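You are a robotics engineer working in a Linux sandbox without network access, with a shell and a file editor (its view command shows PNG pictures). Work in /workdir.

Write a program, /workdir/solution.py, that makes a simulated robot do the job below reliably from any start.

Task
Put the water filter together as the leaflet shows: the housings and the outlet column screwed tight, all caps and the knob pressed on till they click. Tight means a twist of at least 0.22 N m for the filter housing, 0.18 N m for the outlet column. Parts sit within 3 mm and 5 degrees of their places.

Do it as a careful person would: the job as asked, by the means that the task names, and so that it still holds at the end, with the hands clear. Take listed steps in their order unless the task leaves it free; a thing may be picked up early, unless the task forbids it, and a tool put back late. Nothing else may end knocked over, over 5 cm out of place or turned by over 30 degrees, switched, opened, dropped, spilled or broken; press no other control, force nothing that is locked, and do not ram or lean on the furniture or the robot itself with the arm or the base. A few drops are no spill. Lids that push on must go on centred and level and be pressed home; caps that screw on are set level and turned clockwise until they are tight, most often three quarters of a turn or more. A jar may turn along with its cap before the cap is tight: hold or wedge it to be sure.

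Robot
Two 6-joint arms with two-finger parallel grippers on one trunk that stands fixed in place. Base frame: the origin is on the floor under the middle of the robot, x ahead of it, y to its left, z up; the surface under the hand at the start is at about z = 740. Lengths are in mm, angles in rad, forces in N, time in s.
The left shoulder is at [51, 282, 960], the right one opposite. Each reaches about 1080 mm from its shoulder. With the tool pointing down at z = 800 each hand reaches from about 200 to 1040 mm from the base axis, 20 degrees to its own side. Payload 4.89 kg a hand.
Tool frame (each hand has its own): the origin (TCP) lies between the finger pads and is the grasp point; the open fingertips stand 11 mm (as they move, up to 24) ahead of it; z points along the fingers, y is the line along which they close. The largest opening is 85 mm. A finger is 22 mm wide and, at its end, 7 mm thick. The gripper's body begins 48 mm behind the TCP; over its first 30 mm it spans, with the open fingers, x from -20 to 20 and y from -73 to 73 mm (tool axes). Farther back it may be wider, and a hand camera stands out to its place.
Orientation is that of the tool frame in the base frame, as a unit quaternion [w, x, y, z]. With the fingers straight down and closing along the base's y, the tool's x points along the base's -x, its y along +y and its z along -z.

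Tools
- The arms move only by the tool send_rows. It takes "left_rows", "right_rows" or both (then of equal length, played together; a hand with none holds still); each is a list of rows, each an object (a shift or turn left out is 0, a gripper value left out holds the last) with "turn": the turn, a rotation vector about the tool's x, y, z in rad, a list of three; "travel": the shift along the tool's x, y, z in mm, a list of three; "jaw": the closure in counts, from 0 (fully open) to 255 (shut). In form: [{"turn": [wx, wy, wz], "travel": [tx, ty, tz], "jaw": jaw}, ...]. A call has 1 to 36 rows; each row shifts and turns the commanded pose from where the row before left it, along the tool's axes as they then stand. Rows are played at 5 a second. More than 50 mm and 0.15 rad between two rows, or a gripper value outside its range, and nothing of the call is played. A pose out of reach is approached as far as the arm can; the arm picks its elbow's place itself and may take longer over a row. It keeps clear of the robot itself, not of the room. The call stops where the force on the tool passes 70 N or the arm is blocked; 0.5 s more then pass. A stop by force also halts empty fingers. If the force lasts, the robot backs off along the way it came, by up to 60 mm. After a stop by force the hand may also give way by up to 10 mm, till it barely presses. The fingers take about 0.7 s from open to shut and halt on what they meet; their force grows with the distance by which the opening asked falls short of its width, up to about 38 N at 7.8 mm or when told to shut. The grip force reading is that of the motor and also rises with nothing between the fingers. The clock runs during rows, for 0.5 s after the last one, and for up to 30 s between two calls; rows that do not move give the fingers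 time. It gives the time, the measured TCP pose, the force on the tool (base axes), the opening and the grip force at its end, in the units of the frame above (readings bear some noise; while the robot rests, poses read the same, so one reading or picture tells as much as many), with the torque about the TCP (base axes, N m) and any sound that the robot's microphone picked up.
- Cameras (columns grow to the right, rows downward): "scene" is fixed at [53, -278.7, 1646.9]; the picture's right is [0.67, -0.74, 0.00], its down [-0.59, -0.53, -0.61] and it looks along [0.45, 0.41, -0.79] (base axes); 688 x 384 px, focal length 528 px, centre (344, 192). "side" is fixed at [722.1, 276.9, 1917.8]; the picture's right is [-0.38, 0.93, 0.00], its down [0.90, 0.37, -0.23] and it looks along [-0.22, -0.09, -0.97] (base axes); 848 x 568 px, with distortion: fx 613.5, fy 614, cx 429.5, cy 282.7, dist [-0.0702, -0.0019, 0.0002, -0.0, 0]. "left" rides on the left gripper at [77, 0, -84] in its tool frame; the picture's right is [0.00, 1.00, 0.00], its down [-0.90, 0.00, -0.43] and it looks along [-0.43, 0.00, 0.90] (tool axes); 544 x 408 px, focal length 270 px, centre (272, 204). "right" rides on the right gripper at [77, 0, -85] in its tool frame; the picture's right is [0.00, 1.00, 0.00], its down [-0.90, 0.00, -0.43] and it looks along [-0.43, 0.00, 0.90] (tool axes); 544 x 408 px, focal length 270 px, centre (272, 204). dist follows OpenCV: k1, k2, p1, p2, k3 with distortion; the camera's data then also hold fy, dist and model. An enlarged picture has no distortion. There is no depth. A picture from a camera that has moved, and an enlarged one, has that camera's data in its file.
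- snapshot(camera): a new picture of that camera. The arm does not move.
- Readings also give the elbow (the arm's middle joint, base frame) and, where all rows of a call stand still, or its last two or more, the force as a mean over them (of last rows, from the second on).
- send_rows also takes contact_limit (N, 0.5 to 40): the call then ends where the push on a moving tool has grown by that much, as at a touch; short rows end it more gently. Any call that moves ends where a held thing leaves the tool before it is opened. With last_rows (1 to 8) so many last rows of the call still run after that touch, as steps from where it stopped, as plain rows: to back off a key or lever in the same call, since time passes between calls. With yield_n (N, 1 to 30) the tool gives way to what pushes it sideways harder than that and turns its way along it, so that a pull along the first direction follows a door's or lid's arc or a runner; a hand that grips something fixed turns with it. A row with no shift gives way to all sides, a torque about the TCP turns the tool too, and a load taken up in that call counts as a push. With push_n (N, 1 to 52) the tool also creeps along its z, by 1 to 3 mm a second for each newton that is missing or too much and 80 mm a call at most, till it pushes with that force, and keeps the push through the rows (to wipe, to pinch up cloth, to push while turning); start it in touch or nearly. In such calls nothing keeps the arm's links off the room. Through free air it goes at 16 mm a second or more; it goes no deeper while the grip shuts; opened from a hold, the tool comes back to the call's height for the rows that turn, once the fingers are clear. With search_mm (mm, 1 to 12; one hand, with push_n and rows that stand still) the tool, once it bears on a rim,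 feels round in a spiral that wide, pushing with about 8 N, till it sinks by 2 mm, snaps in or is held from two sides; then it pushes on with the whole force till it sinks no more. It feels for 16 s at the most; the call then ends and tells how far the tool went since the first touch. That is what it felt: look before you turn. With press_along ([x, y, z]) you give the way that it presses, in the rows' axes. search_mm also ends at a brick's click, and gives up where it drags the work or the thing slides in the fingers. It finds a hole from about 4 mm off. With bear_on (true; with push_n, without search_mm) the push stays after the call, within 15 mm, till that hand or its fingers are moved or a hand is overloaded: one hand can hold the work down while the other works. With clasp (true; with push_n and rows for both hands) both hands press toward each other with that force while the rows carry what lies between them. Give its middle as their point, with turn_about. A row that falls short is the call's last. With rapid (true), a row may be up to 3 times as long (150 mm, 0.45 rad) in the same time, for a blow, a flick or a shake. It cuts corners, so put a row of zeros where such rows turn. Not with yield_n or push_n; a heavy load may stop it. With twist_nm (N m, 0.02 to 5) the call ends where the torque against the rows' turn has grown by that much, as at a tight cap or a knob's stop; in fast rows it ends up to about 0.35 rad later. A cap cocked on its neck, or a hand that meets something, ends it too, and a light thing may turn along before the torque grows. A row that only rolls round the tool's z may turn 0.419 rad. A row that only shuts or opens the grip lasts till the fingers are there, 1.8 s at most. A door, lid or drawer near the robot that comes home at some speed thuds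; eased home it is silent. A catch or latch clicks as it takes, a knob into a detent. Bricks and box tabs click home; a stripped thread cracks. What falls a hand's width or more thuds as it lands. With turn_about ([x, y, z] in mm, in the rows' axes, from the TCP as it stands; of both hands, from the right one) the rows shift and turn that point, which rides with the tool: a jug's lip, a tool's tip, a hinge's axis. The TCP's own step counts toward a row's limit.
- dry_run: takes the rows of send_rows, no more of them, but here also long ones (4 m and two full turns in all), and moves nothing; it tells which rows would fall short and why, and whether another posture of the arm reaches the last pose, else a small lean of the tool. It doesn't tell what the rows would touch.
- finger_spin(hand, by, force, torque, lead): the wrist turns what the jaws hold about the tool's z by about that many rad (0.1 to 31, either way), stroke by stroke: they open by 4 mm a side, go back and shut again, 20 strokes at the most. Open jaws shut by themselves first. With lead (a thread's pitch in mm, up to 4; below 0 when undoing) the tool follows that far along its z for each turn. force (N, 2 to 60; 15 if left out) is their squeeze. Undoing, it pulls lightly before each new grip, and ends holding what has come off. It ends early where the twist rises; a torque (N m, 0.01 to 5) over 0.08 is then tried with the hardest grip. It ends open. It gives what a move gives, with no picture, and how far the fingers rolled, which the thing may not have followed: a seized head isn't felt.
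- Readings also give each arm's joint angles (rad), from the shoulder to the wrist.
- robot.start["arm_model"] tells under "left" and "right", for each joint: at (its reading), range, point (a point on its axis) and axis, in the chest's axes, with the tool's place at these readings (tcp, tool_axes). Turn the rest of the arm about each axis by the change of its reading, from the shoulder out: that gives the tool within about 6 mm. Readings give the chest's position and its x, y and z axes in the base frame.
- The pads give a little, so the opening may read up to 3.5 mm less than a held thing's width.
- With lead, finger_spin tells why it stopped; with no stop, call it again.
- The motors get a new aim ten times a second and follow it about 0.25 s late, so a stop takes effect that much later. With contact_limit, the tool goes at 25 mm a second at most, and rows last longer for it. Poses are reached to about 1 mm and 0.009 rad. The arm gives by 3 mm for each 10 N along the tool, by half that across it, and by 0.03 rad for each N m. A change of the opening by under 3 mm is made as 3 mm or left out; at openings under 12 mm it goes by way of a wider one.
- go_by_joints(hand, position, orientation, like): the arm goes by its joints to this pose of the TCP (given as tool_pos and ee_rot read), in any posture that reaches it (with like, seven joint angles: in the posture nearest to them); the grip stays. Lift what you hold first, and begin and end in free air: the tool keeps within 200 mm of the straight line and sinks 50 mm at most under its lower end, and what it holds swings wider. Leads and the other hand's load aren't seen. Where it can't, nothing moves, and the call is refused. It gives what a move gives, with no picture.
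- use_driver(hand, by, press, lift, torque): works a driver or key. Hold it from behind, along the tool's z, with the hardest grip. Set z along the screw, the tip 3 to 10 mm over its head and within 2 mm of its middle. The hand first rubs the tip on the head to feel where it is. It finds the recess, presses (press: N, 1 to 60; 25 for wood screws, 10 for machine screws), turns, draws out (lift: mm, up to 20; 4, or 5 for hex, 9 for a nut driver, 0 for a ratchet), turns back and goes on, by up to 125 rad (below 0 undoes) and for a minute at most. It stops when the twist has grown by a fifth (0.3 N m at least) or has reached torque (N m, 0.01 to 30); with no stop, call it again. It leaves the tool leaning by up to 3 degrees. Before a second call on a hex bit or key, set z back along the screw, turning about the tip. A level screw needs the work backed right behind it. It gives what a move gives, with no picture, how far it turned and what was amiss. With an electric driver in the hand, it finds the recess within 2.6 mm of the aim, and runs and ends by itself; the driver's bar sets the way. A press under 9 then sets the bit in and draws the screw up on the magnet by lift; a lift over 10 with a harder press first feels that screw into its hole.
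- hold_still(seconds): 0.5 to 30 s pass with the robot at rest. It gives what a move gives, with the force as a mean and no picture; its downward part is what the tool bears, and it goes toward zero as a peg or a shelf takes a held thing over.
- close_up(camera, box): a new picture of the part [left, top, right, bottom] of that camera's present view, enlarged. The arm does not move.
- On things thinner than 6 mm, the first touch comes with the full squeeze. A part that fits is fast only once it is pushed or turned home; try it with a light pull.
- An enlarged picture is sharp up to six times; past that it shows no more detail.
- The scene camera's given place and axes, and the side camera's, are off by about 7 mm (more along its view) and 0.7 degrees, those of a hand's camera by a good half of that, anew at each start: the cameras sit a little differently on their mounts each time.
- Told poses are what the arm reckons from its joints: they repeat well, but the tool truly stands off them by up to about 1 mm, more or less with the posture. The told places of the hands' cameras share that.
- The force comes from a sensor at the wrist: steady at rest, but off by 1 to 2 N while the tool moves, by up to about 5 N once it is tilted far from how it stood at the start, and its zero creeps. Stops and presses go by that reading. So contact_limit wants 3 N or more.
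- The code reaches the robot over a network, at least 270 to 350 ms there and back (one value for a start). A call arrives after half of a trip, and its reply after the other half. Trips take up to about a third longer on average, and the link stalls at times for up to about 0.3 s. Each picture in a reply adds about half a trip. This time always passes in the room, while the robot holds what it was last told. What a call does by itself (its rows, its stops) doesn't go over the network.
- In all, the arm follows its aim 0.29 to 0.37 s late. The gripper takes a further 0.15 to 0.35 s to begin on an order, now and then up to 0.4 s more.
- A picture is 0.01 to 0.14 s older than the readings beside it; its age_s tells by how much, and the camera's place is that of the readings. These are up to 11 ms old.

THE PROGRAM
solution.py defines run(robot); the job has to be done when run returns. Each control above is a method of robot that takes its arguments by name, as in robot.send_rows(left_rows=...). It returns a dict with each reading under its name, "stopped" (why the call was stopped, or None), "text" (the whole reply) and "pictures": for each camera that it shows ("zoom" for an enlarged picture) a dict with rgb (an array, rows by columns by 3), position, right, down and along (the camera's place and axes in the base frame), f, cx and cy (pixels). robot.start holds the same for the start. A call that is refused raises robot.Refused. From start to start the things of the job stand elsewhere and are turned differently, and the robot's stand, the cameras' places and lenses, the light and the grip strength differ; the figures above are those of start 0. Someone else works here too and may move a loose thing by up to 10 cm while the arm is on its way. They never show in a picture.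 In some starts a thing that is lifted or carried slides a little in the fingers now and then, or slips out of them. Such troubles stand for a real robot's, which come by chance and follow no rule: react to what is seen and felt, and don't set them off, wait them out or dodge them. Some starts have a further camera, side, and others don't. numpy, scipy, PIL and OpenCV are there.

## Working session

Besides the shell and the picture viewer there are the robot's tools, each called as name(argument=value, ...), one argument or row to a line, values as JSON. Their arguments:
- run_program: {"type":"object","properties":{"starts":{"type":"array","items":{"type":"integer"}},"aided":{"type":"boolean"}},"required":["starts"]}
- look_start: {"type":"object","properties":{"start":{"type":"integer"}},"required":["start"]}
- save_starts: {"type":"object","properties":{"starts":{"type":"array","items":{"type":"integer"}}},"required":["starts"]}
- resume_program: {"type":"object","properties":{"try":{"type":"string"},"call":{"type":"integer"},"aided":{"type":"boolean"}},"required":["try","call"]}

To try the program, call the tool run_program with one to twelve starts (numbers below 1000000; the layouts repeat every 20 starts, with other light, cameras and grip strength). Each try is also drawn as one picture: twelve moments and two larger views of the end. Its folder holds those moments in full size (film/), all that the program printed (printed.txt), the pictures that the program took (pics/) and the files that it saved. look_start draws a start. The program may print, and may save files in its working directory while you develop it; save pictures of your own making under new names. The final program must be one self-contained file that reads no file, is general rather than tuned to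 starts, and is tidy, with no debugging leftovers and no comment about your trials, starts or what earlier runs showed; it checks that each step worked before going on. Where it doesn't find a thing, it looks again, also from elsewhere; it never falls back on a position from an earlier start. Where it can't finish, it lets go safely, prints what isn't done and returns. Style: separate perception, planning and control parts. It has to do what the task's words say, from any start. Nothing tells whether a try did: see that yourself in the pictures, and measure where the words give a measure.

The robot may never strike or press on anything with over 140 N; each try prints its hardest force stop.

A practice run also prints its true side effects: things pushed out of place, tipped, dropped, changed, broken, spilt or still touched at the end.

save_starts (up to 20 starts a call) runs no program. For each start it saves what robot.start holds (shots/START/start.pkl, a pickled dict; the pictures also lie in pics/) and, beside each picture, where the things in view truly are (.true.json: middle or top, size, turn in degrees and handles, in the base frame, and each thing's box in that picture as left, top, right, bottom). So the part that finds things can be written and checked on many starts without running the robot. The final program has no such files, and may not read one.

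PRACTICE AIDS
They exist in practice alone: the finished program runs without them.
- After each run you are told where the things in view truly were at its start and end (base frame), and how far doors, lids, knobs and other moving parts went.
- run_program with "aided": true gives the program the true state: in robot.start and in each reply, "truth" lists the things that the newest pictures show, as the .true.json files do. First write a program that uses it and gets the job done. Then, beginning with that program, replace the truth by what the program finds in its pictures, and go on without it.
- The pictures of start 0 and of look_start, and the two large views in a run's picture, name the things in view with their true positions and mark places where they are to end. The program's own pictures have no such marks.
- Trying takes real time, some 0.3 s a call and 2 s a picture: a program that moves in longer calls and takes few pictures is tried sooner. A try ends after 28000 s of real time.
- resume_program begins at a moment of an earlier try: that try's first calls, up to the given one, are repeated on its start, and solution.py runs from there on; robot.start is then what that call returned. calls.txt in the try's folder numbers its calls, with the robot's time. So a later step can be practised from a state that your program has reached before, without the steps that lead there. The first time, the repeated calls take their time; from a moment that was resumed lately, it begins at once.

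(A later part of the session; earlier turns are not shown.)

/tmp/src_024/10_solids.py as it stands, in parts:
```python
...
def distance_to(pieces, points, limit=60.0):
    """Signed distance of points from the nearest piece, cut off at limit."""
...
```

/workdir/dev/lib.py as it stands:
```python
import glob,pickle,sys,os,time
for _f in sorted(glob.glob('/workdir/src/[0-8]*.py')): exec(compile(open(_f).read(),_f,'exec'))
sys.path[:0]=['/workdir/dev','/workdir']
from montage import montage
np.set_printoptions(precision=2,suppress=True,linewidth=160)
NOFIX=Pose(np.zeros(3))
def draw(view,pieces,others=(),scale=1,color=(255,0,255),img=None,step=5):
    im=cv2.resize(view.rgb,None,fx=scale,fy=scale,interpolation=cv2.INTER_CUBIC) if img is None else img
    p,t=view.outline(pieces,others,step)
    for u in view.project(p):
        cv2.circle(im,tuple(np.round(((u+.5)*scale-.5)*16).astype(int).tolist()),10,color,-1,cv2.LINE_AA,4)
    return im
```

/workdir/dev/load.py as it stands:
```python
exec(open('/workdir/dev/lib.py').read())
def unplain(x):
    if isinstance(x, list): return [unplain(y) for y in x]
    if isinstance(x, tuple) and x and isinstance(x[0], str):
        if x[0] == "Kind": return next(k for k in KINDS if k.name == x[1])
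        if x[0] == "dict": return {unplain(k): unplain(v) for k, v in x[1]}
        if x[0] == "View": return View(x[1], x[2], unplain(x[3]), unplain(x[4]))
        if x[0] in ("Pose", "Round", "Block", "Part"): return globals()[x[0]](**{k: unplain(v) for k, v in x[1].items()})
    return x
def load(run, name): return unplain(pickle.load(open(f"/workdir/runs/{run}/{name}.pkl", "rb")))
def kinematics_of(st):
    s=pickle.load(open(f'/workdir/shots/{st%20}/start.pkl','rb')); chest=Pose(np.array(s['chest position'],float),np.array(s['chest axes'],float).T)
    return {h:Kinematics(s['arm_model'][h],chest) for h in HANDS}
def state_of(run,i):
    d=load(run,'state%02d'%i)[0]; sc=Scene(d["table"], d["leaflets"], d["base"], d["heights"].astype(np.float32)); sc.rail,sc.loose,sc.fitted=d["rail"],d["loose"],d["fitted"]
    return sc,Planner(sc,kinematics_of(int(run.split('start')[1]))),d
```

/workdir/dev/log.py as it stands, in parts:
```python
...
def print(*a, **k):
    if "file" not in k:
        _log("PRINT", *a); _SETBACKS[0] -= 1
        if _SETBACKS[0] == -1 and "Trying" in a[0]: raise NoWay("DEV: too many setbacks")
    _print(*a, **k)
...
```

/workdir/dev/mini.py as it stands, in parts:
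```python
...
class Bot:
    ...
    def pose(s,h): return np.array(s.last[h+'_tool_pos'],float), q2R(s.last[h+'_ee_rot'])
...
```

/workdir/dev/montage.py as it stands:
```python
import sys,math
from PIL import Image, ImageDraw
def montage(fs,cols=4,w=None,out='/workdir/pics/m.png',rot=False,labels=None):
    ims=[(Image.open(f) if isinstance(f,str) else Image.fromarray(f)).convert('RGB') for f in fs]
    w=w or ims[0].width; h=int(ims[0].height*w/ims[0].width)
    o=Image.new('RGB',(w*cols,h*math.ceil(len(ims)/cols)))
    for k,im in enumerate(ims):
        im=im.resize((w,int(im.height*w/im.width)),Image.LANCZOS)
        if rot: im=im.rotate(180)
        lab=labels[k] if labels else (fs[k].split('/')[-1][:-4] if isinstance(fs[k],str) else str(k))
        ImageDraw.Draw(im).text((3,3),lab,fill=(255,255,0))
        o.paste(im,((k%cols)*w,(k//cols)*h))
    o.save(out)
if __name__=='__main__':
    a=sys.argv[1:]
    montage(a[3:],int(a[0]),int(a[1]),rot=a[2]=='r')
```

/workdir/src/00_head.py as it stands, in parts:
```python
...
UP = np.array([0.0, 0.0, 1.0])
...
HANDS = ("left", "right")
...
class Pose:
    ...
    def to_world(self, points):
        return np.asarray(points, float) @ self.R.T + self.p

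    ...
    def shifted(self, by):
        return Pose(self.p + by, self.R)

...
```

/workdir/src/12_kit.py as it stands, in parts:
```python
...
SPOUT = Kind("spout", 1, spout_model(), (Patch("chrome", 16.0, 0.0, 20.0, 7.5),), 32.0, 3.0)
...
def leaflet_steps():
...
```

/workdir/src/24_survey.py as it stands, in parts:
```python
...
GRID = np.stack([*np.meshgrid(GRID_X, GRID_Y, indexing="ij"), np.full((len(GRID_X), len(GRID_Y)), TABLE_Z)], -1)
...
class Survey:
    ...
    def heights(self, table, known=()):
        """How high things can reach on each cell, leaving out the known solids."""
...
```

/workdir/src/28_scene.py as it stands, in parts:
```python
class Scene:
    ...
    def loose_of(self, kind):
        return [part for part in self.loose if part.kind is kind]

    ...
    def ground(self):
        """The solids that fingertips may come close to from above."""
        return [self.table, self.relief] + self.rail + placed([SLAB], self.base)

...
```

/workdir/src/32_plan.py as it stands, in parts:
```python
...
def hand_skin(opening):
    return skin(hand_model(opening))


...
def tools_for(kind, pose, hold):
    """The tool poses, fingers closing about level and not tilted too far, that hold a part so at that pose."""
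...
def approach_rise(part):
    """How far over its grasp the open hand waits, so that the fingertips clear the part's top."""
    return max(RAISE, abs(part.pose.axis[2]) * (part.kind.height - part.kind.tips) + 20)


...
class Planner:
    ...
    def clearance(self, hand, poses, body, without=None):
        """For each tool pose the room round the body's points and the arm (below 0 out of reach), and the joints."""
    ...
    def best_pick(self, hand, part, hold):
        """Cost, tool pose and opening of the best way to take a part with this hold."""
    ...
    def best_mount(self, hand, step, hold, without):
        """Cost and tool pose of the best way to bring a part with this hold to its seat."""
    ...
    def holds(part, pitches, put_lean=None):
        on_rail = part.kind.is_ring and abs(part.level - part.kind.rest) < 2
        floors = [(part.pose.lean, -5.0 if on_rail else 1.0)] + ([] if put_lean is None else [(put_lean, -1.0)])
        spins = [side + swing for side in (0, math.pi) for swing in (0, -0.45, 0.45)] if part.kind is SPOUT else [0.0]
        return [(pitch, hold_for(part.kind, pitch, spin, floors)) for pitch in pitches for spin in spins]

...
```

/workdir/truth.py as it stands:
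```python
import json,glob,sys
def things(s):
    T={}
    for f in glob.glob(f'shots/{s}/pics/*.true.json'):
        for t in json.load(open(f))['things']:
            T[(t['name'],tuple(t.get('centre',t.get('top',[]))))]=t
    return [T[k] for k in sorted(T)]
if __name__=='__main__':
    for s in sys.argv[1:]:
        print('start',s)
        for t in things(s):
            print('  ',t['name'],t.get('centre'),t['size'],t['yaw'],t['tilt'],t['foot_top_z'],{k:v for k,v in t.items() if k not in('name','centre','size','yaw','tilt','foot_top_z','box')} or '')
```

View /workdir/pics/m.png

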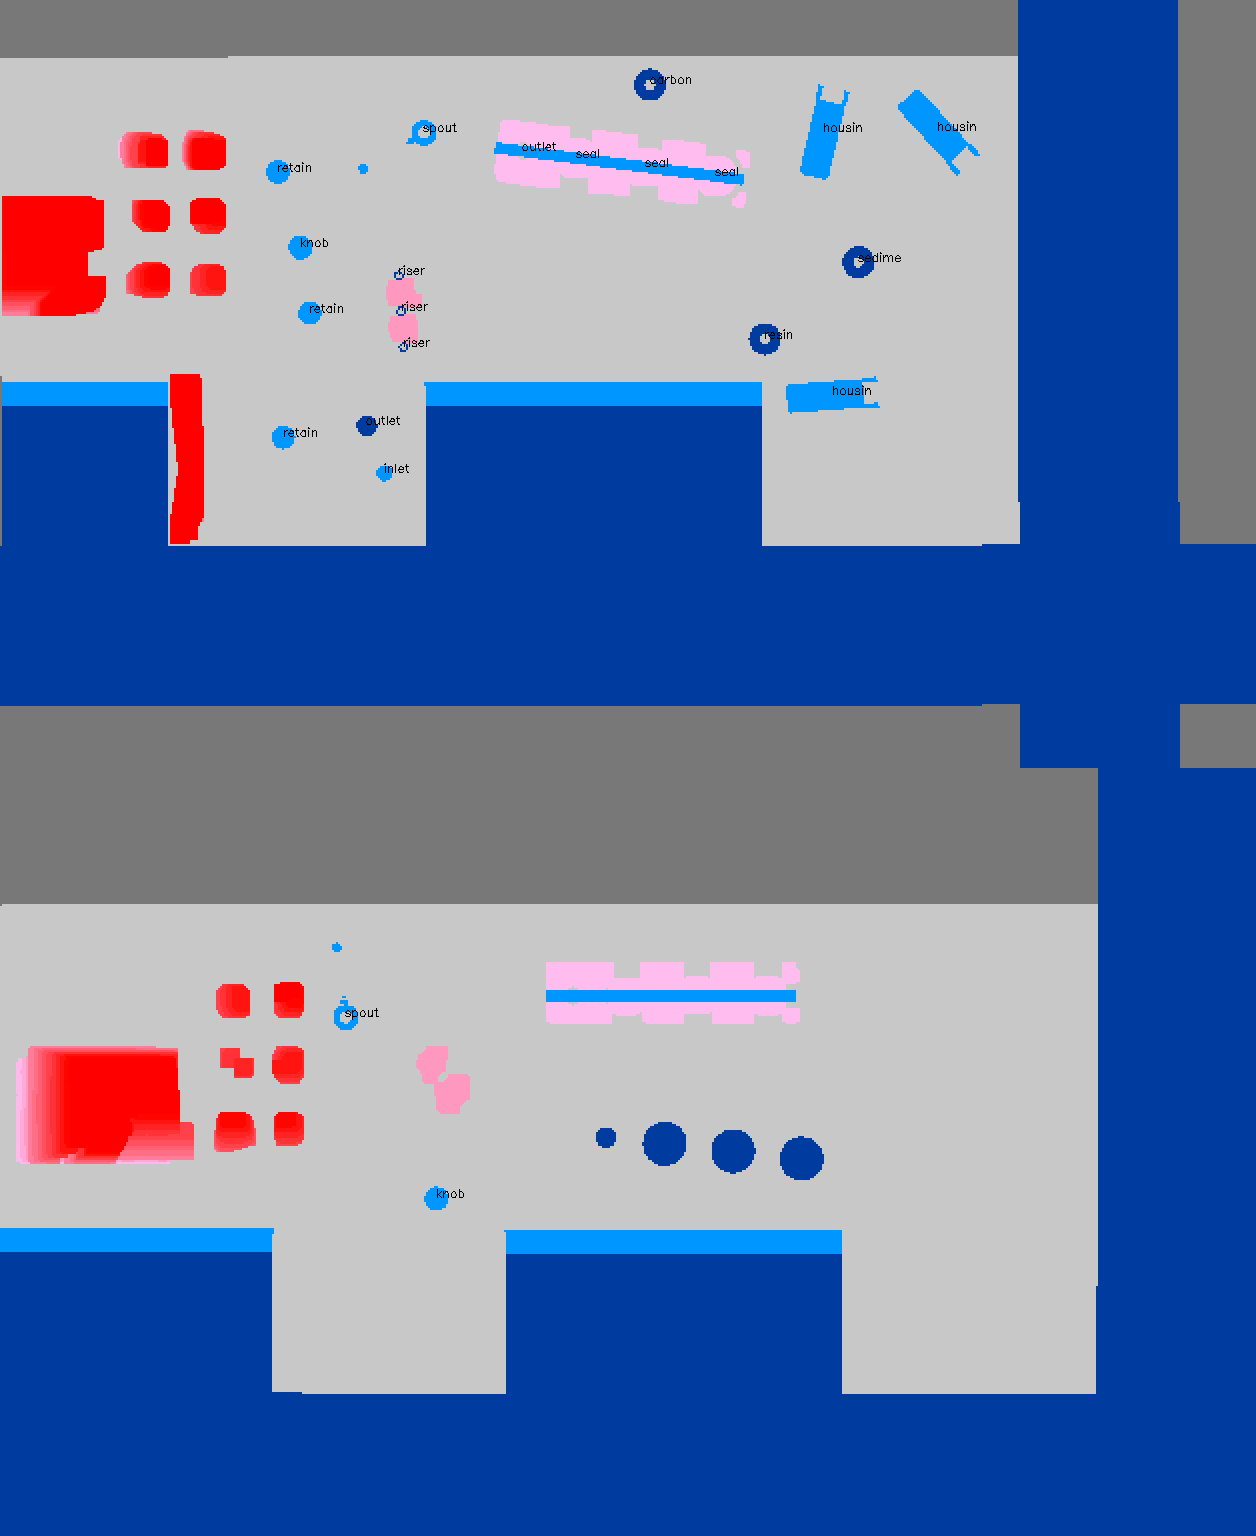

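```bash
cd /workdir && cat > dev/q1.py <<'EOF'
exec(open('/workdir/dev/load.py').read())
import time
run,i=sys.argv[1],int(sys.argv[2]); sc,pl,d=state_of(run,i); step=leaflet_steps()[i]
for part in sc.loose_of(step.kind):
  print(part.pose.p, part.pose.lean)
  for hand in HANDS:
    for pitch,hold in pl.holds(part,(0,0.2,-0.2,0.35,-0.35,0.6,-0.6,0.8,-0.8)):
        c,t,o=pl.best_pick(hand,part,hold)
        m,pm=pl.best_mount(hand,step,hold,part)
        tools=tools_for(part.kind,part.pose,hold)
        rooms=np.array([pl.clearance(hand,[t.shifted(UP*r) for r in (0,15,30,approach_rise(part))],hand_skin(round(part.kind.width+9)),part)[0].min() for t in tools])
        print(hand,pitch,'pick %.1f'%c,o,'mount %.1f'%m,'best room %.1f'%rooms.max(initial=-99), 'reach',(rooms>-50).sum())
EOF
python3 dev/q1.py 025_start11 0; python3 dev/q1.py 025_start12 18 | awk '$4!="inf" || $7!="inf"' | head -70
```

```text
[ 710.24 -140.55  739.97] 0.0
left 0 pick inf None mount 0.0 best room -17.2 reach 23
left 0.2 pick inf None mount 0.3 best room -12.4 reach 18
left -0.2 pick inf None mount 0.3 best room -9.7 reach 15
left 0.35 pick inf None mount 0.5 best room -10.5 reach 9
left -0.35 pick inf None mount 0.5 best room -10.3 reach 10
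left 0.6 pick inf None mount 0.5 best room -9.3 reach 6
left -0.6 pick inf None mount 0.5 best room -10.0 reach 8
left 0.8 pick inf None mount 0.5 best room -7.8 reach 5
left -0.8 pick inf None mount 0.5 best room -7.4 reach 6
right 0 pick inf None mount 0.0 best room -10.2 reach 23
right 0.2 pick inf None mount 0.3 best room -10.3 reach 23
right -0.2 pick inf None mount 0.3 best room -7.6 reach 19
right 0.35 pick inf None mount 0.5 best room -9.9 reach 15
right -0.35 pick inf None mount 0.5 best room -6.2 reach 16
right 0.6 pick inf None mount 0.5 best room -0.1 reach 10
right -0.6 pick inf None mount 0.5 best room -0.1 reach 12
right 0.8 pick inf None mount 0.5 best room -9.0 reach 9
right -0.8 pick inf None mount 0.5 best room -9.0 reach 10
[ 430.69 -188.96  739.47] 2.9802322387695312e-08
left 0 pick inf None mount 1.0 best room -1.0 reach 1
left 0 pick inf None mount 0.8 best room -1.0 reach 1
left 0 pick inf None mount 0.0 best room -1.0 reach 1
left 0 pick inf None mount 0.0 best room -1.0 reach 1
left 0 pick inf None mount 0.0 best room -1.0 reach 1
left 0.2 pick inf None mount 1.1 best room -1.0 reach 1
left 0.2 pick inf None mount 1.0 best room -1.0 reach 1
left 0.2 pick inf None mount 0.7 best room -4.6 reach 1
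left 0.2 pick inf None mount 0.0 best room -1.0 reach 1
left 0.2 pick inf None mount 0.0 best room -1.0 reach 1
left 0.2 pick inf None mount 0.0 best room -1.0 reach 1
left -0.2 pick inf None mount 1.0 best room -1.0 reach 1
left -0.2 pick inf None mount 0.8 best room -1.0 reach 1
left -0.2 pick inf None mount 0.0 best room -1.0 reach 1
left -0.2 pick inf None mount 0.0 best room -1.0 reach 1
left -0.2 pick inf None mount 0.1 best room -4.6 reach 1
left 0.35 pick inf None mount 1.1 best room -1.0 reach 1
left 0.35 pick inf None mount 1.0 best room -1.0 reach 1
left 0.35 pick inf None mount 0.7 best room -18.0 reach 1
left 0.35 pick inf None mount 0.0 best room -1.0 reach 1
left 0.35 pick inf None mount 0.0 best room -1.0 reach 1
left 0.35 pick inf None mount 0.0 best room -1.0 reach 1
left -0.35 pick inf None mount 1.0 best room -1.0 reach 1
left -0.35 pick inf None mount 0.8 best room -1.0 reach 1
left -0.35 pick inf None mount 0.0 best room -1.0 reach 1
left -0.35 pick inf None mount 0.0 best room -1.0 reach 1
left -0.35 pick inf None mount 0.1 best room -18.0 reach 1
left 0.6 pick inf None mount 1.1 best room -1.0 reach 1
left 0.6 pick inf None mount 1.0 best room -1.0 reach 1
left 0.6 pick inf None mount 0.7 best room -23.6 reach 1
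left 0.6 pick inf None mount 0.0 best room -1.0 reach 1
left 0.6 pick inf None mount 0.0 best room -4.5 reach 1
left 0.6 pick inf None mount 0.0 best room -1.0 reach 1
left -0.6 pick inf None mount 1.0 best room -4.5 reach 1
left -0.6 pick inf None mount 0.9 best room -1.0 reach 1
left -0.6 pick inf None mount 0.0 best room -1.0 reach 1
left -0.6 pick inf None mount 0.0 best room -1.0 reach 1
left -0.6 pick inf None mount 0.1 best room -23.6 reach 1
left 0.8 pick inf None mount 1.1 best room -29.7 reach 1
left 0.8 pick inf None mount 1.0 best room 1.2 reach 1
left 0.8 pick inf None mount 0.7 best room -67.1 reach 0
left 0.8 pick inf None mount 0.0 best room -1.0 reach 1
left 0.8 pick inf None mount 0.0 best room -27.6 reach 1
left 0.8 pick 0.9 52.0 mount 0.0 best room 7.2 reach 1
left -0.8 pick 1.3 52.0 mount 1.0 best room 7.2 reach 1
left -0.8 pick inf None mount 0.0 best room -29.7 reach 1
left -0.8 pick inf None mount 0.0 best room 1.2 reach 1
left -0.8 pick inf None mount 0.1 best room -67.1 reach 0
right 0 pick inf None mount 0.7 best room -50.0 reach 0
right 0 pick inf None mount 0.5 best room -1.0 reach 1
right 0 pick inf None mount 1.0 best room -1.0 reach 1
right 0 pick inf None mount 0.1 best room -1.0 reach 1
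right 0 pick inf None mount 0.2 best room -1.0 reach 1
right 0 pick inf None mount 0.0 best room -1.0 reach 1
right 0.2 pick inf None mount 0.7 best room -50.0 reach 0
right 0.2 pick inf None mount 0.4 best room -1.0 reach 1
right 0.2 pick inf None mount 1.0 best room -4.6 reach 1
right 0.2 pick inf None mount 0.1 best room -1.0 reach 1
right 0.2 pick inf None mount 0.2 best room -1.0 reach 1
right 0.2 pick inf None mount 0.0 best room -1.0 reach 1
right -0.2 pick inf None mount 0.7 best room -50.0 reach 0
right -0.2 pick inf None mount 0.5 best room -1.0 reach 1
right -0.2 pick inf None mount 1.0 best room -1.0 reach 1
right -0.2 pick inf None mount 0.1 best room -1.0 reach 1
right -0.2 pick inf None mount 0.2 best room -1.0 reach 1
right -0.2 pick inf None mount 0.0 best room -4.6 reach 1
right 0.35 pick inf None mount 0.7 best room -50.0 reach 0
right 0.35 pick inf None mount 0.4 best room -1.0 reach 1
right 0.35 pick inf None mount 1.0 best room -18.0 reach 1
```

```bash
cd /workdir && sed -n 120,262p src/24_survey.py; cat > /tmp/q.py <<'EOF'
exec(open('/workdir/dev/load.py').read())
sc,pl,d=state_of('025_start12',18); p=sc.loose_of(SPOUT)[0]
near=np.linalg.norm((GRID-p.pose.p)[...,:2],axis=2)<50
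print(np.unique(sc.relief.heights[near],return_counts=True))
hold=pl.holds(p,(0,))[0][1]; t=tools_for(SPOUT,p.pose,hold)[0]; pts=t.to_world(hand_skin(52))
for g in sc.ground(): print(type(g).__name__, distance_to([g],pts).min())
print(t.p, pts[:,2].min())
EOF
python3 /tmp/q.py
```

```text
    def empty(self, height):
        """The cells at that height through which a view sees bare table, and the cells seen at all."""
        values, seen = self.layers("table", height)
        return cv2.GaussianBlur(values.max(0), (0, 0), 0.8) > 0.6, seen.any(0)

    def table_top(self):
        """A block for the table as far as it has been seen."""
        labels, count = ndimage.label(ndimage.binary_opening(self.empty(0.0)[0], np.ones((5, 5))))
        sizes = np.bincount(labels.ravel())[1:]
        cells = np.isin(labels, 1 + np.flatnonzero(sizes >= 0.05 * sizes.max()))
        frame, _ = front_edge(cells, 40.0)
        (_, right, _), (far, left, _) = np.percentile(frame.to_local(GRID[cells]), (0, 99.99), axis=0)
        return placed([block((0, far), (right, left), (-60, 0))], frame)[0]

    def leaflets(self, table):
        """The leaning sheets at the back of the table."""
        bare, seen = self.empty(0.0)
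        back = within(table, 0) & (table.at.to_local(GRID)[..., 0] > table.half[0] - 300)
        covered = back & seen & ~ndimage.binary_opening(bare, np.ones((3, 3)))
        labels, count = ndimage.label(ndimage.binary_opening(covered, np.ones((20, 60))))
        sheets = []
        for label in range(1, count + 1):
            frame, edge = front_edge(labels == label, 20.0)
            sheet = block((-CELL, 170), (edge[:, 1].min() - CELL, edge[:, 1].max() + CELL), (0, LEAFLET_LENGTH))
            sheets += placed([sheet], Pose(frame.p, frame.R @ turn((0, LEAFLET_LEAN, 0))))
        return sheets

    def heights(self, table, known=()):
        """How high things can reach on each cell, leaving out the known solids."""
        bare, seen = self.empty(0.0)
        covered = seen & ~bare & within(table, 8) & (distance_to(known, GRID + UP * 10) > 9)
        covered = ndimage.binary_opening(covered, np.ones((4, 4)))
        heights = np.zeros(covered.shape, np.float32)
        for height in np.arange(10.0, TALLEST_THING + 1, 10.0):
            heights[covered] = height
            covered &= ~self.empty(height)[0]
        tall = ndimage.maximum_filter(heights * (heights > 45), 7)
        return np.maximum(heights, tall)

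    def nearest_views(self, point, count):
        def worth(i):
            uv = self.views[i].project(point)
            seen = self.views[i].contains(uv, 15) and self.clear[i][int(uv[1]), int(uv[0])]
            return np.linalg.norm(self.views[i].pose.p - point) + (0 if seen else 1e4)
        order = sorted(range(len(self.views)), key=worth)
        return [self.views[i] for i in order[:count] if worth(i) < 1e4]

    def base(self, allowed, model):
        """The fit of the base, told from other white things by the model of what stands on it."""
        white = self.plane("white", DECK)
        score, yaws = best_over(np.arange(0, math.pi, math.pi / 48), lambda yaw: contrast(
            white, border(yaw, 180, 50, -22, 18), border(yaw, 180, 50, 6, 16)))
        fits = [fit_solid(views, model, [upright(GRID[i], 0, yaws[i] + flip)], (10, 10, 0, 0, 0, 0.05), 10)
                for i in peaks(score * allowed, 60, 0.2, 2) for flip in (0, math.pi)
                if (views := self.nearest_views(GRID[i] + UP * DECK, 3))]
        return max(fits, key=lambda fit: fit.support, default=None)

    def standing_score(self, kind, level):
        if kind is SPOUT:
            hub, arm = self.plane("chrome", level + 20), self.plane("chrome", level + 27)
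            score, yaws = best_over(np.arange(0, 2 * math.pi, math.pi / 36), lambda yaw: contrast(
                arm, bar(yaw, 30, 85, 4), bar(yaw, 30, 85, 14)))
            return contrast(hub, annulus(7, 15), annulus(21, 30)) + score, yaws
        scores = []
        for patch in kind.patches:
            count = math.ceil((patch.high - patch.low) / 25)
            plane = self.plane(patch.colour, *(level + np.linspace(patch.low, patch.high, 2 * count + 1)[1::2]))
            inside = annulus(patch.bore, max(patch.radius - 1, patch.bore + 3))
            scores.append(contrast(plane, inside, annulus(patch.radius + 4, patch.radius + 12) * patch.stands_out))
            if kind is SEAL:
                scores = [2 * np.minimum(scores[0], contrast(plane, inside, annulus(14, 21)))]
        return jointly(scores), np.zeros(GRID.shape[:2])

    def lying_score(self, kind, level):
        planes = [self.plane(patch.colour, level + kind.radius) for patch in kind.patches]

        def score(yaw):
            scores = []
            for plane, patch in zip(planes, kind.patches):
                start, end = patch.low - kind.height / 2, patch.high - kind.height / 2
                around = bar(yaw, start - 8, end + 8, patch.radius + 10) * patch.stands_out
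                scores.append(contrast(plane, bar(yaw, start, end, patch.radius), around))
            return 2 * jointly(scores)
        return best_over(np.arange(0, math.pi * len(planes), math.pi / 18), score)

    def room_round(self, radius):
        """For each cell the share of its surroundings that may be bare table or lie before the table."""
        bare, seen = self.empty(0.0)
        before = np.cumsum(ndimage.maximum_filter1d(bare, 41, axis=1), 0) == 0
        return cv2.filter2D((bare | ~seen | before).astype(np.float32), -1, annulus(radius + 4, radius + 20))

    def candidates(self, kind, expected, fallen):
        """Places that look like a part of this kind; a fallen one may lie anyhow."""
        levels = {0.0, kind.rest, DECK} if fallen else {kind.rest}
        leans = {math.pi / 2 if kind is HOUSING else 0.0}
        if fallen and not (kind.is_ring or kind is SPOUT):
            leans = {0.0, math.pi / 2}
        for level, lean in itertools.product(levels, leans):
            score, yaws = (self.lying_score if lean else self.standing_score)(kind, level)
            if level == 0 and not lean:
                score = score * np.maximum(ramp(self.room_round(kind.radius), 0.3, 0.6), 0.7 * fallen)
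            for i in peaks(score * expected, kind.radius + 14, 0.12, kind.count + 3):
                for slide in (0.0, -9.0, 9.0) if lean and len(kind.patches) > 1 else (0.0,):
                    yield Part(kind, resting(kind, GRID[i] + slide * heading(yaws[i]), lean, yaws[i], level), expected[i])

    def find(self, kind, expected, known, fallen=False):
        """The parts of this kind that the views show apart from the known solids, the likeliest first.

        expected tells for each cell how well such a part may be there.
        """
        found = []
        for part in self.candidates(kind, expected * (distance_to(known, GRID + UP * (DECK + 5), 5.0) > 3), fallen):
            if views := self.nearest_views(part.middle, 3):
                fit = fit_part(part, views, 6.0, known)
                looks = likeness(Part(kind, fit.pose), self.views, self.masks, self.clear)
                found.append(Part(kind, fit.pose, part.score * looks * math.sqrt(fit.support)))
        chosen = []
        for part in sorted(found, key=lambda part: -part.score):
            if all(flat_distance(part.middle, other.middle) > 1.6 * kind.radius for other in chosen):
                chosen.append(part)
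        return chosen

    def kit(self, table, base, leaflets):
        """All parts of the kit that are seen, and the heights of what else covers the table."""
        known, parts = placed([SLAB] + BASE_MODEL, base) + leaflets, []
        expected = within(table, 0) * ramp(np.linalg.norm(GRID - base.p, axis=2), 850, 600)
        self.ignore(known)
        for kind in KINDS:
            found = self.find(kind, expected, known)[:kind.count]
            pieces = [piece for part in found for piece in part.pieces]
            self.ignore(pieces)
            parts, known = parts + found, known + pieces
        return parts, self.heights(table, known)


def fit_part(part, views, reach, others):
    """Fit a part that rests on something level."""
    turns = part.kind is SPOUT or abs(part.pose.axis[2]) < 0.9
    yaws = (0.0, -0.12, 0.12) if turns and part.kind is not SPOUT else (0.0,)
    model = placed(part.kind.model, Pose(part.pose.p - part.middle, part.pose.R))
    guesses = [Pose(part.middle, turn(UP * yaw)) for yaw in yaws]
    fit = fit_solid(views, model, guesses, (reach, reach, 0.3, 0, 0, 0.15 * turns), reach, others)
    return replace(fit, pose=fit.pose @ Pose(part.pose.p - part.middle, part.pose.R))
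(array([0.], dtype=float32), array([1258]))
Block 5.156401601031462
Relief -2.5
Block 60.0
Block 60.0
[ 430.69 -188.96  765.67] 745.1564016010315
```

```bash
cd /workdir && python3 truth.py 12 | cut -c1-200 | head -50; python3 dev/montage.py 2 800 n runs/025_start12/pics/*right*.png 2>/dev/null | head -1; ls runs/025_start12/pics | head -12
```

```text
start 12
   carbon cartridge [327.0, 580.0, 776.0] [40.0, 40.0, 72.0] -83.0 0 [740.0, 812.0] 
   filter base [595.0, 281.0, 764.0] [360.0, 100.0, 49.0] -96.0 0 [740.0, 789.0] 
   filter housing [442.0, 664.0, 769.0] [58.0, 58.0, 114.0] -153.0 90 [739.0, 798.0] 
   filter housing [574.0, 558.0, 769.0] [58.0, 58.0, 114.0] -96.0 90 [739.0, 798.0] 
   filter spout [390.0, -197.0, 760.0] [32.0, 110.0, 40.0] -79.0 0 [740.0, 780.0] 
   housing seal [403.0, 162.0, 758.0] [57.0, 57.0, 5.0] -90.0 0 [756.0, 761.0] 
   housing seal [403.0, 250.0, 758.0] [57.0, 57.0, 5.0] -90.0 0 [756.0, 761.0] 
   housing seal [403.0, 338.0, 758.0] [57.0, 57.0, 5.0] -90.0 0 [756.0, 761.0] 
   outlet washer [403.0, 95.0, 758.0] [28.0, 27.0, 5.0] -90.0 0 [756.0, 761.0] 
   resin cartridge [322.0, 469.0, 776.0] [40.0, 40.0, 72.0] -147.0 0 [740.0, 812.0] 
   retainer cap [350.0, -17.0, 748.0] [29.0, 28.0, 16.0] -145.0 0 [740.0, 756.0] 
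   retainer cap [659.0, -157.0, 748.0] [29.0, 28.0, 16.0] -178.0 0 [740.0, 756.0] 
   riser pipe [467.0, -96.0, 798.0] [12.0, 12.0, 100.0] -53.0 0 [748.0, 848.0] 
   riser pipe [503.0, -69.0, 798.0] [12.0, 12.0, 100.0] -53.0 0 [748.0, 848.0] 
   riser pipe [539.0, -42.0, 798.0] [12.0, 12.0, 100.0] -53.0 0 [748.0, 848.0] 
   sediment cartridge [327.0, 389.0, 776.0] [40.0, 40.0, 72.0] -77.0 0 [740.0, 812.0] 
000_left.json
000_left.png
000_right.json
000_right.png
000_scene.json
000_scene.png
000_side.json
000_side.png
002_right.json
002_right.png
004_right.json
004_right.png
```

```bash
cd /workdir && python3 dev/montage.py 2 800 n runs/025_start12/pics/002_right.png runs/025_start12/pics/008_right.png runs/025_start11/pics/004_right.png runs/025_start11/pics/006_right.png
```

```text
Traceback (most recent call last):
  File "/workdir/dev/montage.py", line 16, in <module>
    montage(a[3:],int(a[0]),int(a[1]),rot=a[2]=='r')
    ~~~~~~~^^^^^^^^^^^^^^^^^^^^^^^^^^^^^^^^^^^^^^^^^
  File "/workdir/dev/montage.py", line 4, in montage
    ims=[(Image.open(f) if isinstance(f,str) else Image.fromarray(f)).convert('RGB') for f in fs]
          ~~~~~~~~~~^^^
FileNotFoundError: [Errno 2] No such file or directory: 'runs/025_start12/pics/008_right.png'
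```

View /workdir/pics/m.png

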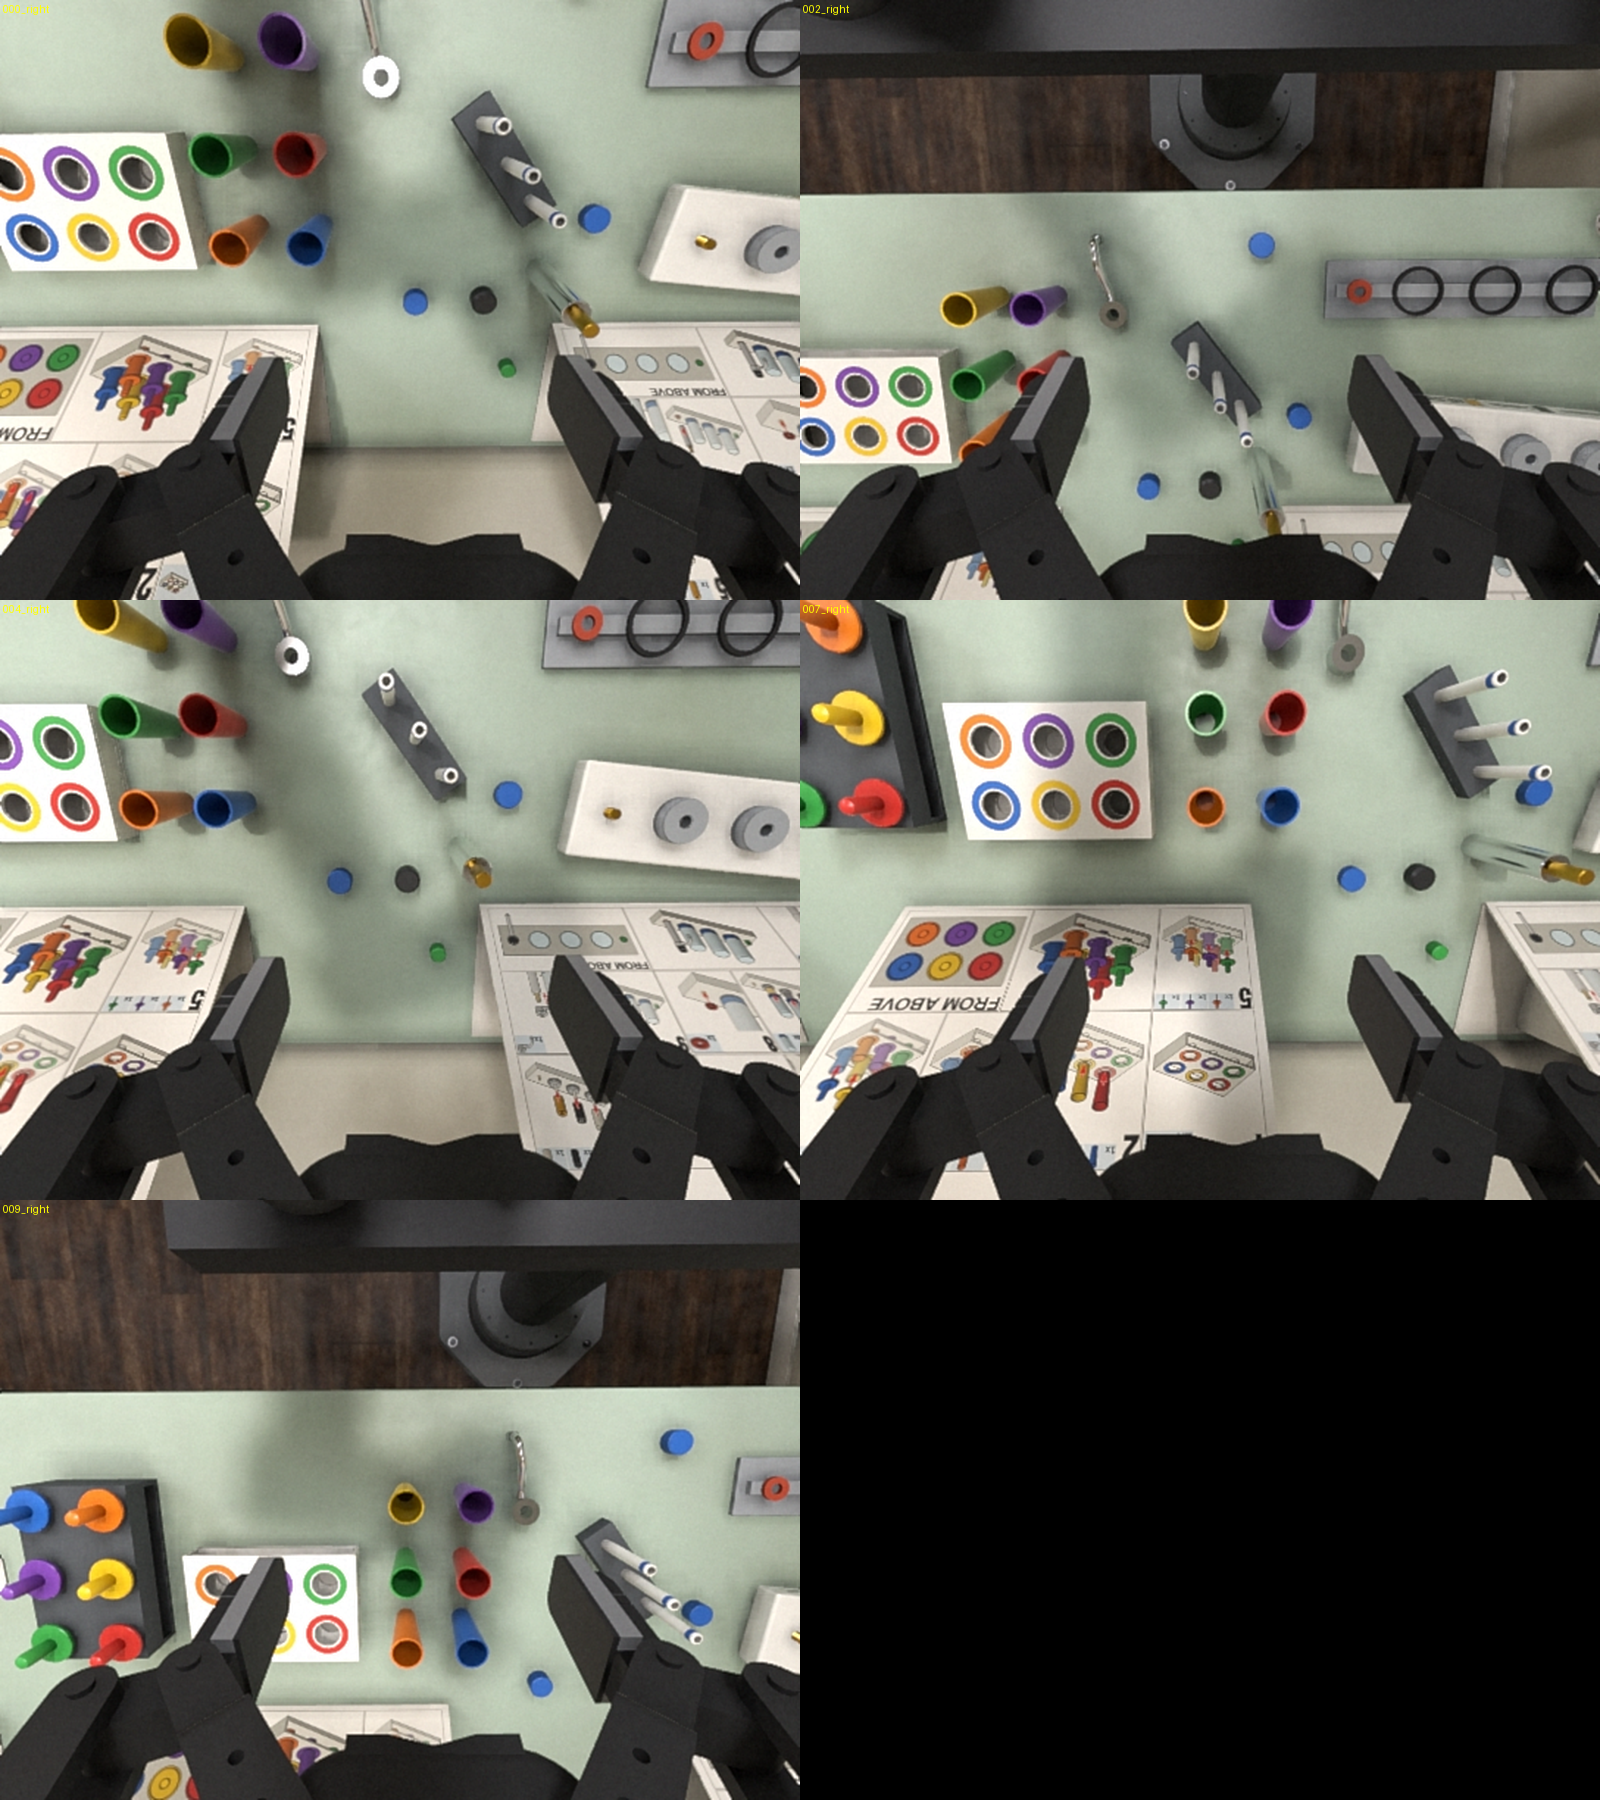

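```bash
cd /workdir && cat dev/p1.py dev/lib.py dev/ed.py; ls -d runs/*/state00.pkl
```

```text
import sys
exec(open('/workdir/dev/load.py').read())
args=sys.argv[1:]
def scene_of(st):
    runs=sorted(r for r in glob.glob('/workdir/runs/*_start*/state00.pkl') if int(r.split('start')[1].split('/')[0])%20==st)
    if not runs: return None,None
    sc,P,d=state_of(runs[-1].split('/')[-2],0); return sc,P.kinematics
ang=lambda T:'%4.0f/%3.0f'%(math.degrees(wrap(yaw_of(T.R[:,1])-math.pi/2)),math.degrees(math.asin(T.R[2,0])))
def simulate(sc,K,verbose):
    P=Planner(sc,K); hand='left'; at=dict(P.rest); line=''
    for step in leaflet_steps():
        for k in range(4):
            t0=time.time()
            try:
                T=P.transfer(step,[p for p in sc.loose if p.kind is step.kind],hand); (T.hand!=hand and (P.route(hand,at[hand],P.rest[hand],hand_skin(60)),at.update({hand:P.rest[hand]}))); hand=T.hand; t1=time.time()
                P.route(hand,at[hand],T.pick.shifted(UP*approach_rise(T.part)),hand_skin(round(T.opening)),T.part)
                sc.loose.remove(T.part)
                body=np.r_[hand_skin(round(step.kind.width)),skin(placed(step.kind.model,T.hold))]
                goal=T.place.shifted(UP*(RAISE if T.staged else hover_rise(step,T.hold,P.stack_top(step))))
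                legs=P.route(hand,T.pick.shifted(UP*RAISE),goal,body); at[hand]=goal.shifted(UP*30)
                if not T.staged: tt=P.touch(hand,step,T.place,1.0)
            except NoWay as e:
                print('   FAIL',step.kind.name,e,[p.middle.round() for p in sc.loose if p.kind is step.kind]); break
            if verbose or T.cost>3 or time.time()-t0>8 or (T.staged and step.kind is not HOUSING): print('  ',step.kind.name,hand,'STAGE' if T.staged else '',T.pick.p.round(),ang(T.pick),T.opening,'->',T.place.p.round(),ang(T.place),'cost %.1f'%T.cost,'z %.0f'%max(p.p[2] for p in legs[1]),'t %.1f %.1f'%(t1-t0,time.time()-t1), '')
            line+=hand[0].upper() if T.staged else hand[0]
            if not T.staged: break
            sc.loose.append(Part(step.kind,T.place@T.hold))
        sc.fitted.append(Part(step.kind,seat_pose(NOFIX,step,step.seat)))
    print('  ',line)
if __name__=='__main__':
  for st in map(int,args):
    t=time.time(); sc,K=scene_of(st); print('start',st)
    if sc: simulate(sc,K,len(args)==1); print('   t=%.0f'%(time.time()-t))
import glob,pickle,sys,os,time
for _f in sorted(glob.glob('/workdir/src/[0-8]*.py')): exec(compile(open(_f).read(),_f,'exec'))
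sys.path[:0]=['/workdir/dev','/workdir']
from montage import montage
np.set_printoptions(precision=2,suppress=True,linewidth=160)
NOFIX=Pose(np.zeros(3))
def draw(view,pieces,others=(),scale=1,color=(255,0,255),img=None,step=5):
    im=cv2.resize(view.rgb,None,fx=scale,fy=scale,interpolation=cv2.INTER_CUBIC) if img is None else img
    p,t=view.outline(pieces,others,step)
    for u in view.project(p):
        cv2.circle(im,tuple(np.round(((u+.5)*scale-.5)*16).astype(int).tolist()),10,color,-1,cv2.LINE_AA,4)
    return im
def sub(f,a,b):
    f='/workdir/src/'+f if '/' not in f else f
    s=open(f).read(); assert s.count(a)==1,(f,s.count(a),a); open(f,'w').write(s.replace(a,b))
def between(f,start,end,new):
    """replaces from start (inclusive) up to end (exclusive; None = end of file)"""
    f='/workdir/src/'+f if '/' not in f else f
    s=open(f).read(); assert s.count(start)==1,(f,s.count(start),start); i=s.index(start); j=len(s) if end is None else s.index(end,i+1)
    open(f,'w').write(s[:i]+new+s[j:])
runs/023_start0/state00.pkl
runs/023_start2/state00.pkl
runs/023_start3/state00.pkl
runs/024_start1/state00.pkl
runs/024_start10/state00.pkl
runs/024_start3/state00.pkl
runs/024_start4/state00.pkl
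runs/024_start5/state00.pkl
runs/024_start6/state00.pkl
runs/024_start7/state00.pkl
runs/024_start8/state00.pkl
runs/024_start9/state00.pkl
runs/025_start11/state00.pkl
runs/025_start12/state00.pkl
runs/025_start13/state00.pkl
runs/025_start14/state00.pkl
runs/025_start15/state00.pkl
runs/025_start16/state00.pkl
runs/025_start17/state00.pkl
runs/025_start18/state00.pkl
runs/025_start19/state00.pkl
runs/025_start7/state00.pkl
```

```bash
cd /workdir && grep -n -i -B6 -A4 "force on the tool\|passed 70\|in the way" runs/025_start13/log.txt | cut -c1-260 | head -70; for s in 14 16 19; do echo == $s; grep -n -B3 -A2 "barred" runs/025_start$s/log.txt | cut -c1-250; done
```

```text
48-c127 t239 ==== STEP 2 seal real 383 cpu 29 rss 427
49-c127 t239 seal -14.0 left  [322. 346. 783.] -30/0 20.4 -> [459. 282. 798.] 0/0 cost 1.7 real 384
50-c129 t244    sight v013 [307.71 322.95 756.4 ] d [-0.92 -0.14  0.02] dyaw 0.0 sup 0.98 scale 1.001
51-c133 t252    take True 6.3 33.7
52-c135 t254    held  v014 d [0.04 1.52 0.17] turn [ 0.12 -0.14  0.19] sup 0.94 scale 1.004
53-c136 t254    guide v015 d [-0.02  0.22 -0.18] alone [0. 0. 0.] sup 0.69 scale 0.996
54:c144 t266       send_rows {'contact_limit': 7.0} {'stopped': 'stopped in row 3 (left hand): the force on the tool passed its limit at 70 N (the readings are from after the stop); the commanded pose is now the measured one'} [459.3, 281.0, 812.5] F [0.2, 0.0
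55-c144 t266    insert True foot 46.2 rest 47.0
56-c148 t271    seated v016 d [-0.03  0.39 -0.13] turn [-0.13 -0.17 -0.  ] sup 0.76 scale 1.000
57-c148 t271 ==== STEP 3 seal real 434 cpu 32 rss 427
58-c148 t271 seal 72.0 left  [321. 173. 782.] -15/0 20.4 -> [481. 196. 798.] -15/0 cost 1.8 real 435
--
196-c454 t944    press -0.4 0.0 
197-c454 t944 ==== STEP 14 housing real 1650 cpu 67 rss 427
198-c454 t944 housing -14.0 left STAGE [267. 561. 773.] -22/35 77.0 -> [295. 460. 834.] 90/-55 cost 1.6 real 1652
199-c456 t950    sight v068 [181.89 595.07 768.76] d [ 1.6  -2.02  0.17] dyaw 0.7 sup 0.52 scale 1.008
200-c460 t958    take True 56.0 34.4
201-c463 t969    held  v069 d [-3.52 -0.34 14.83] turn [ 0.3  -7.62 -0.03] sup 0.56 scale 1.000
202:c467 t978 PRINT Trying again: something is in the way of the housing.
203-c468 t978    held  v070 d [-3.35 -0.51 10.39] turn [ 0.11 -6.82 -0.01] sup 0.75 scale 1.000
204-c470 t980    held  v071 d [-3.14 -0.49  9.84] turn [-0.31 -6.24  0.02] sup 0.66 scale 1.000
205-c473 t987       send_rows {'contact_limit': 5.0} {'stopped': 'touch'} [431.9, 497.7, 836.9] F [-1.5, 0.9, 2.0] open 56.0
206-c475 t990 housing -14.0 left  [434. 501. 848.] 30/0 77.0 -> [459. 256. 885.] 0/0 cost 0.0 real 1735
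== 14
139-c311 t584    sight v049 [206.11 323.29 768.69] d [ 0.51 -1.82 -0.11] dyaw 0.4 sup 0.40 scale 0.995
140-c316 t594    take True 56.6 40.7
141-c317 t598       send_rows {} {'left hand out of reach, approached as far as the arm can': "row 15 (row 15: the arm would meet the robot's body; short by 4.0 mm and 0.07 rad)"} [349.6, 379.7, 870.9] F [0.5, 1.1, -0.3] open 56.6
142:c317 t598 PRINT Trying again: the left arm did not get there: the way is barred.
143-c318 t598    held  v050 d [ 1.05  1.31 -0.7 ] turn [-0.12  0.41  0.  ] sup 0.51 scale 1.005
144-c320 t601    held  v051 d [1.25 0.09 2.2 ] turn [ 0.11 -1.46  0.  ] sup 0.58 scale 1.000
== 16
157-c359 t737    sight v055 [306.41 532.78 768.42] d [ 1.64 -1.22  0.09] dyaw -0.0 sup 0.49 scale 1.005
158-c363 t746    take True 56.8 37.1
159-c364 t750       send_rows {} {'left hand out of reach, approached as far as the arm can': "row 19 (row 19: the arm would meet the robot's body; short by 4.0 mm and 0.087 rad)"} [428.1, 465.8, 877.5] F [0.2, 1.8, -3.1] open 56.8
160:c364 t750 PRINT Trying again: the left arm did not get there: the way is barred.
161-c365 t750    held  v056 d [ 1.63  0.03 -0.04] turn [-0.12  0.48 -0.  ] sup 0.66 scale 0.998
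162-c367 t753    held  v057 d [ 1.67  0.45 -0.36] turn [-0.6   0.56  0.  ] sup 0.74 scale 1.001
== 19
134-c307 t592 ==== STEP 13 housing real 1001 cpu 52 rss 430
135-c307 t592 housing -100.0 left STAGE [468. 469. 773.] 2/-35 77.0 -> [509. 467. 834.] 30/55 cost 0.5 real 1003
136-c308 t597       send_rows {} {'left hand out of reach, approached as far as the arm can': "row 12 (row 12: the arm would meet the robot's body; short by 7.0 mm and 0.017 rad)"} [442.5, 414.1, 859.0] F [-1.3, 1.3, 1.9] open 77.5
137:c308 t597 PRINT Trying again: the left arm did not get there: the way is barred.
138-c308 t597 housing -100.0 left STAGE [468. 469. 773.] -178/35 77.0 -> [501. 463. 834.] 30/-55 cost 1.3 real 1010
139-c310 t605    sight v049 [561.79 473.27 768.74] d [-0.08  0.6   0.08] dyaw 0.4 sup 0.61 scale 1.004
```

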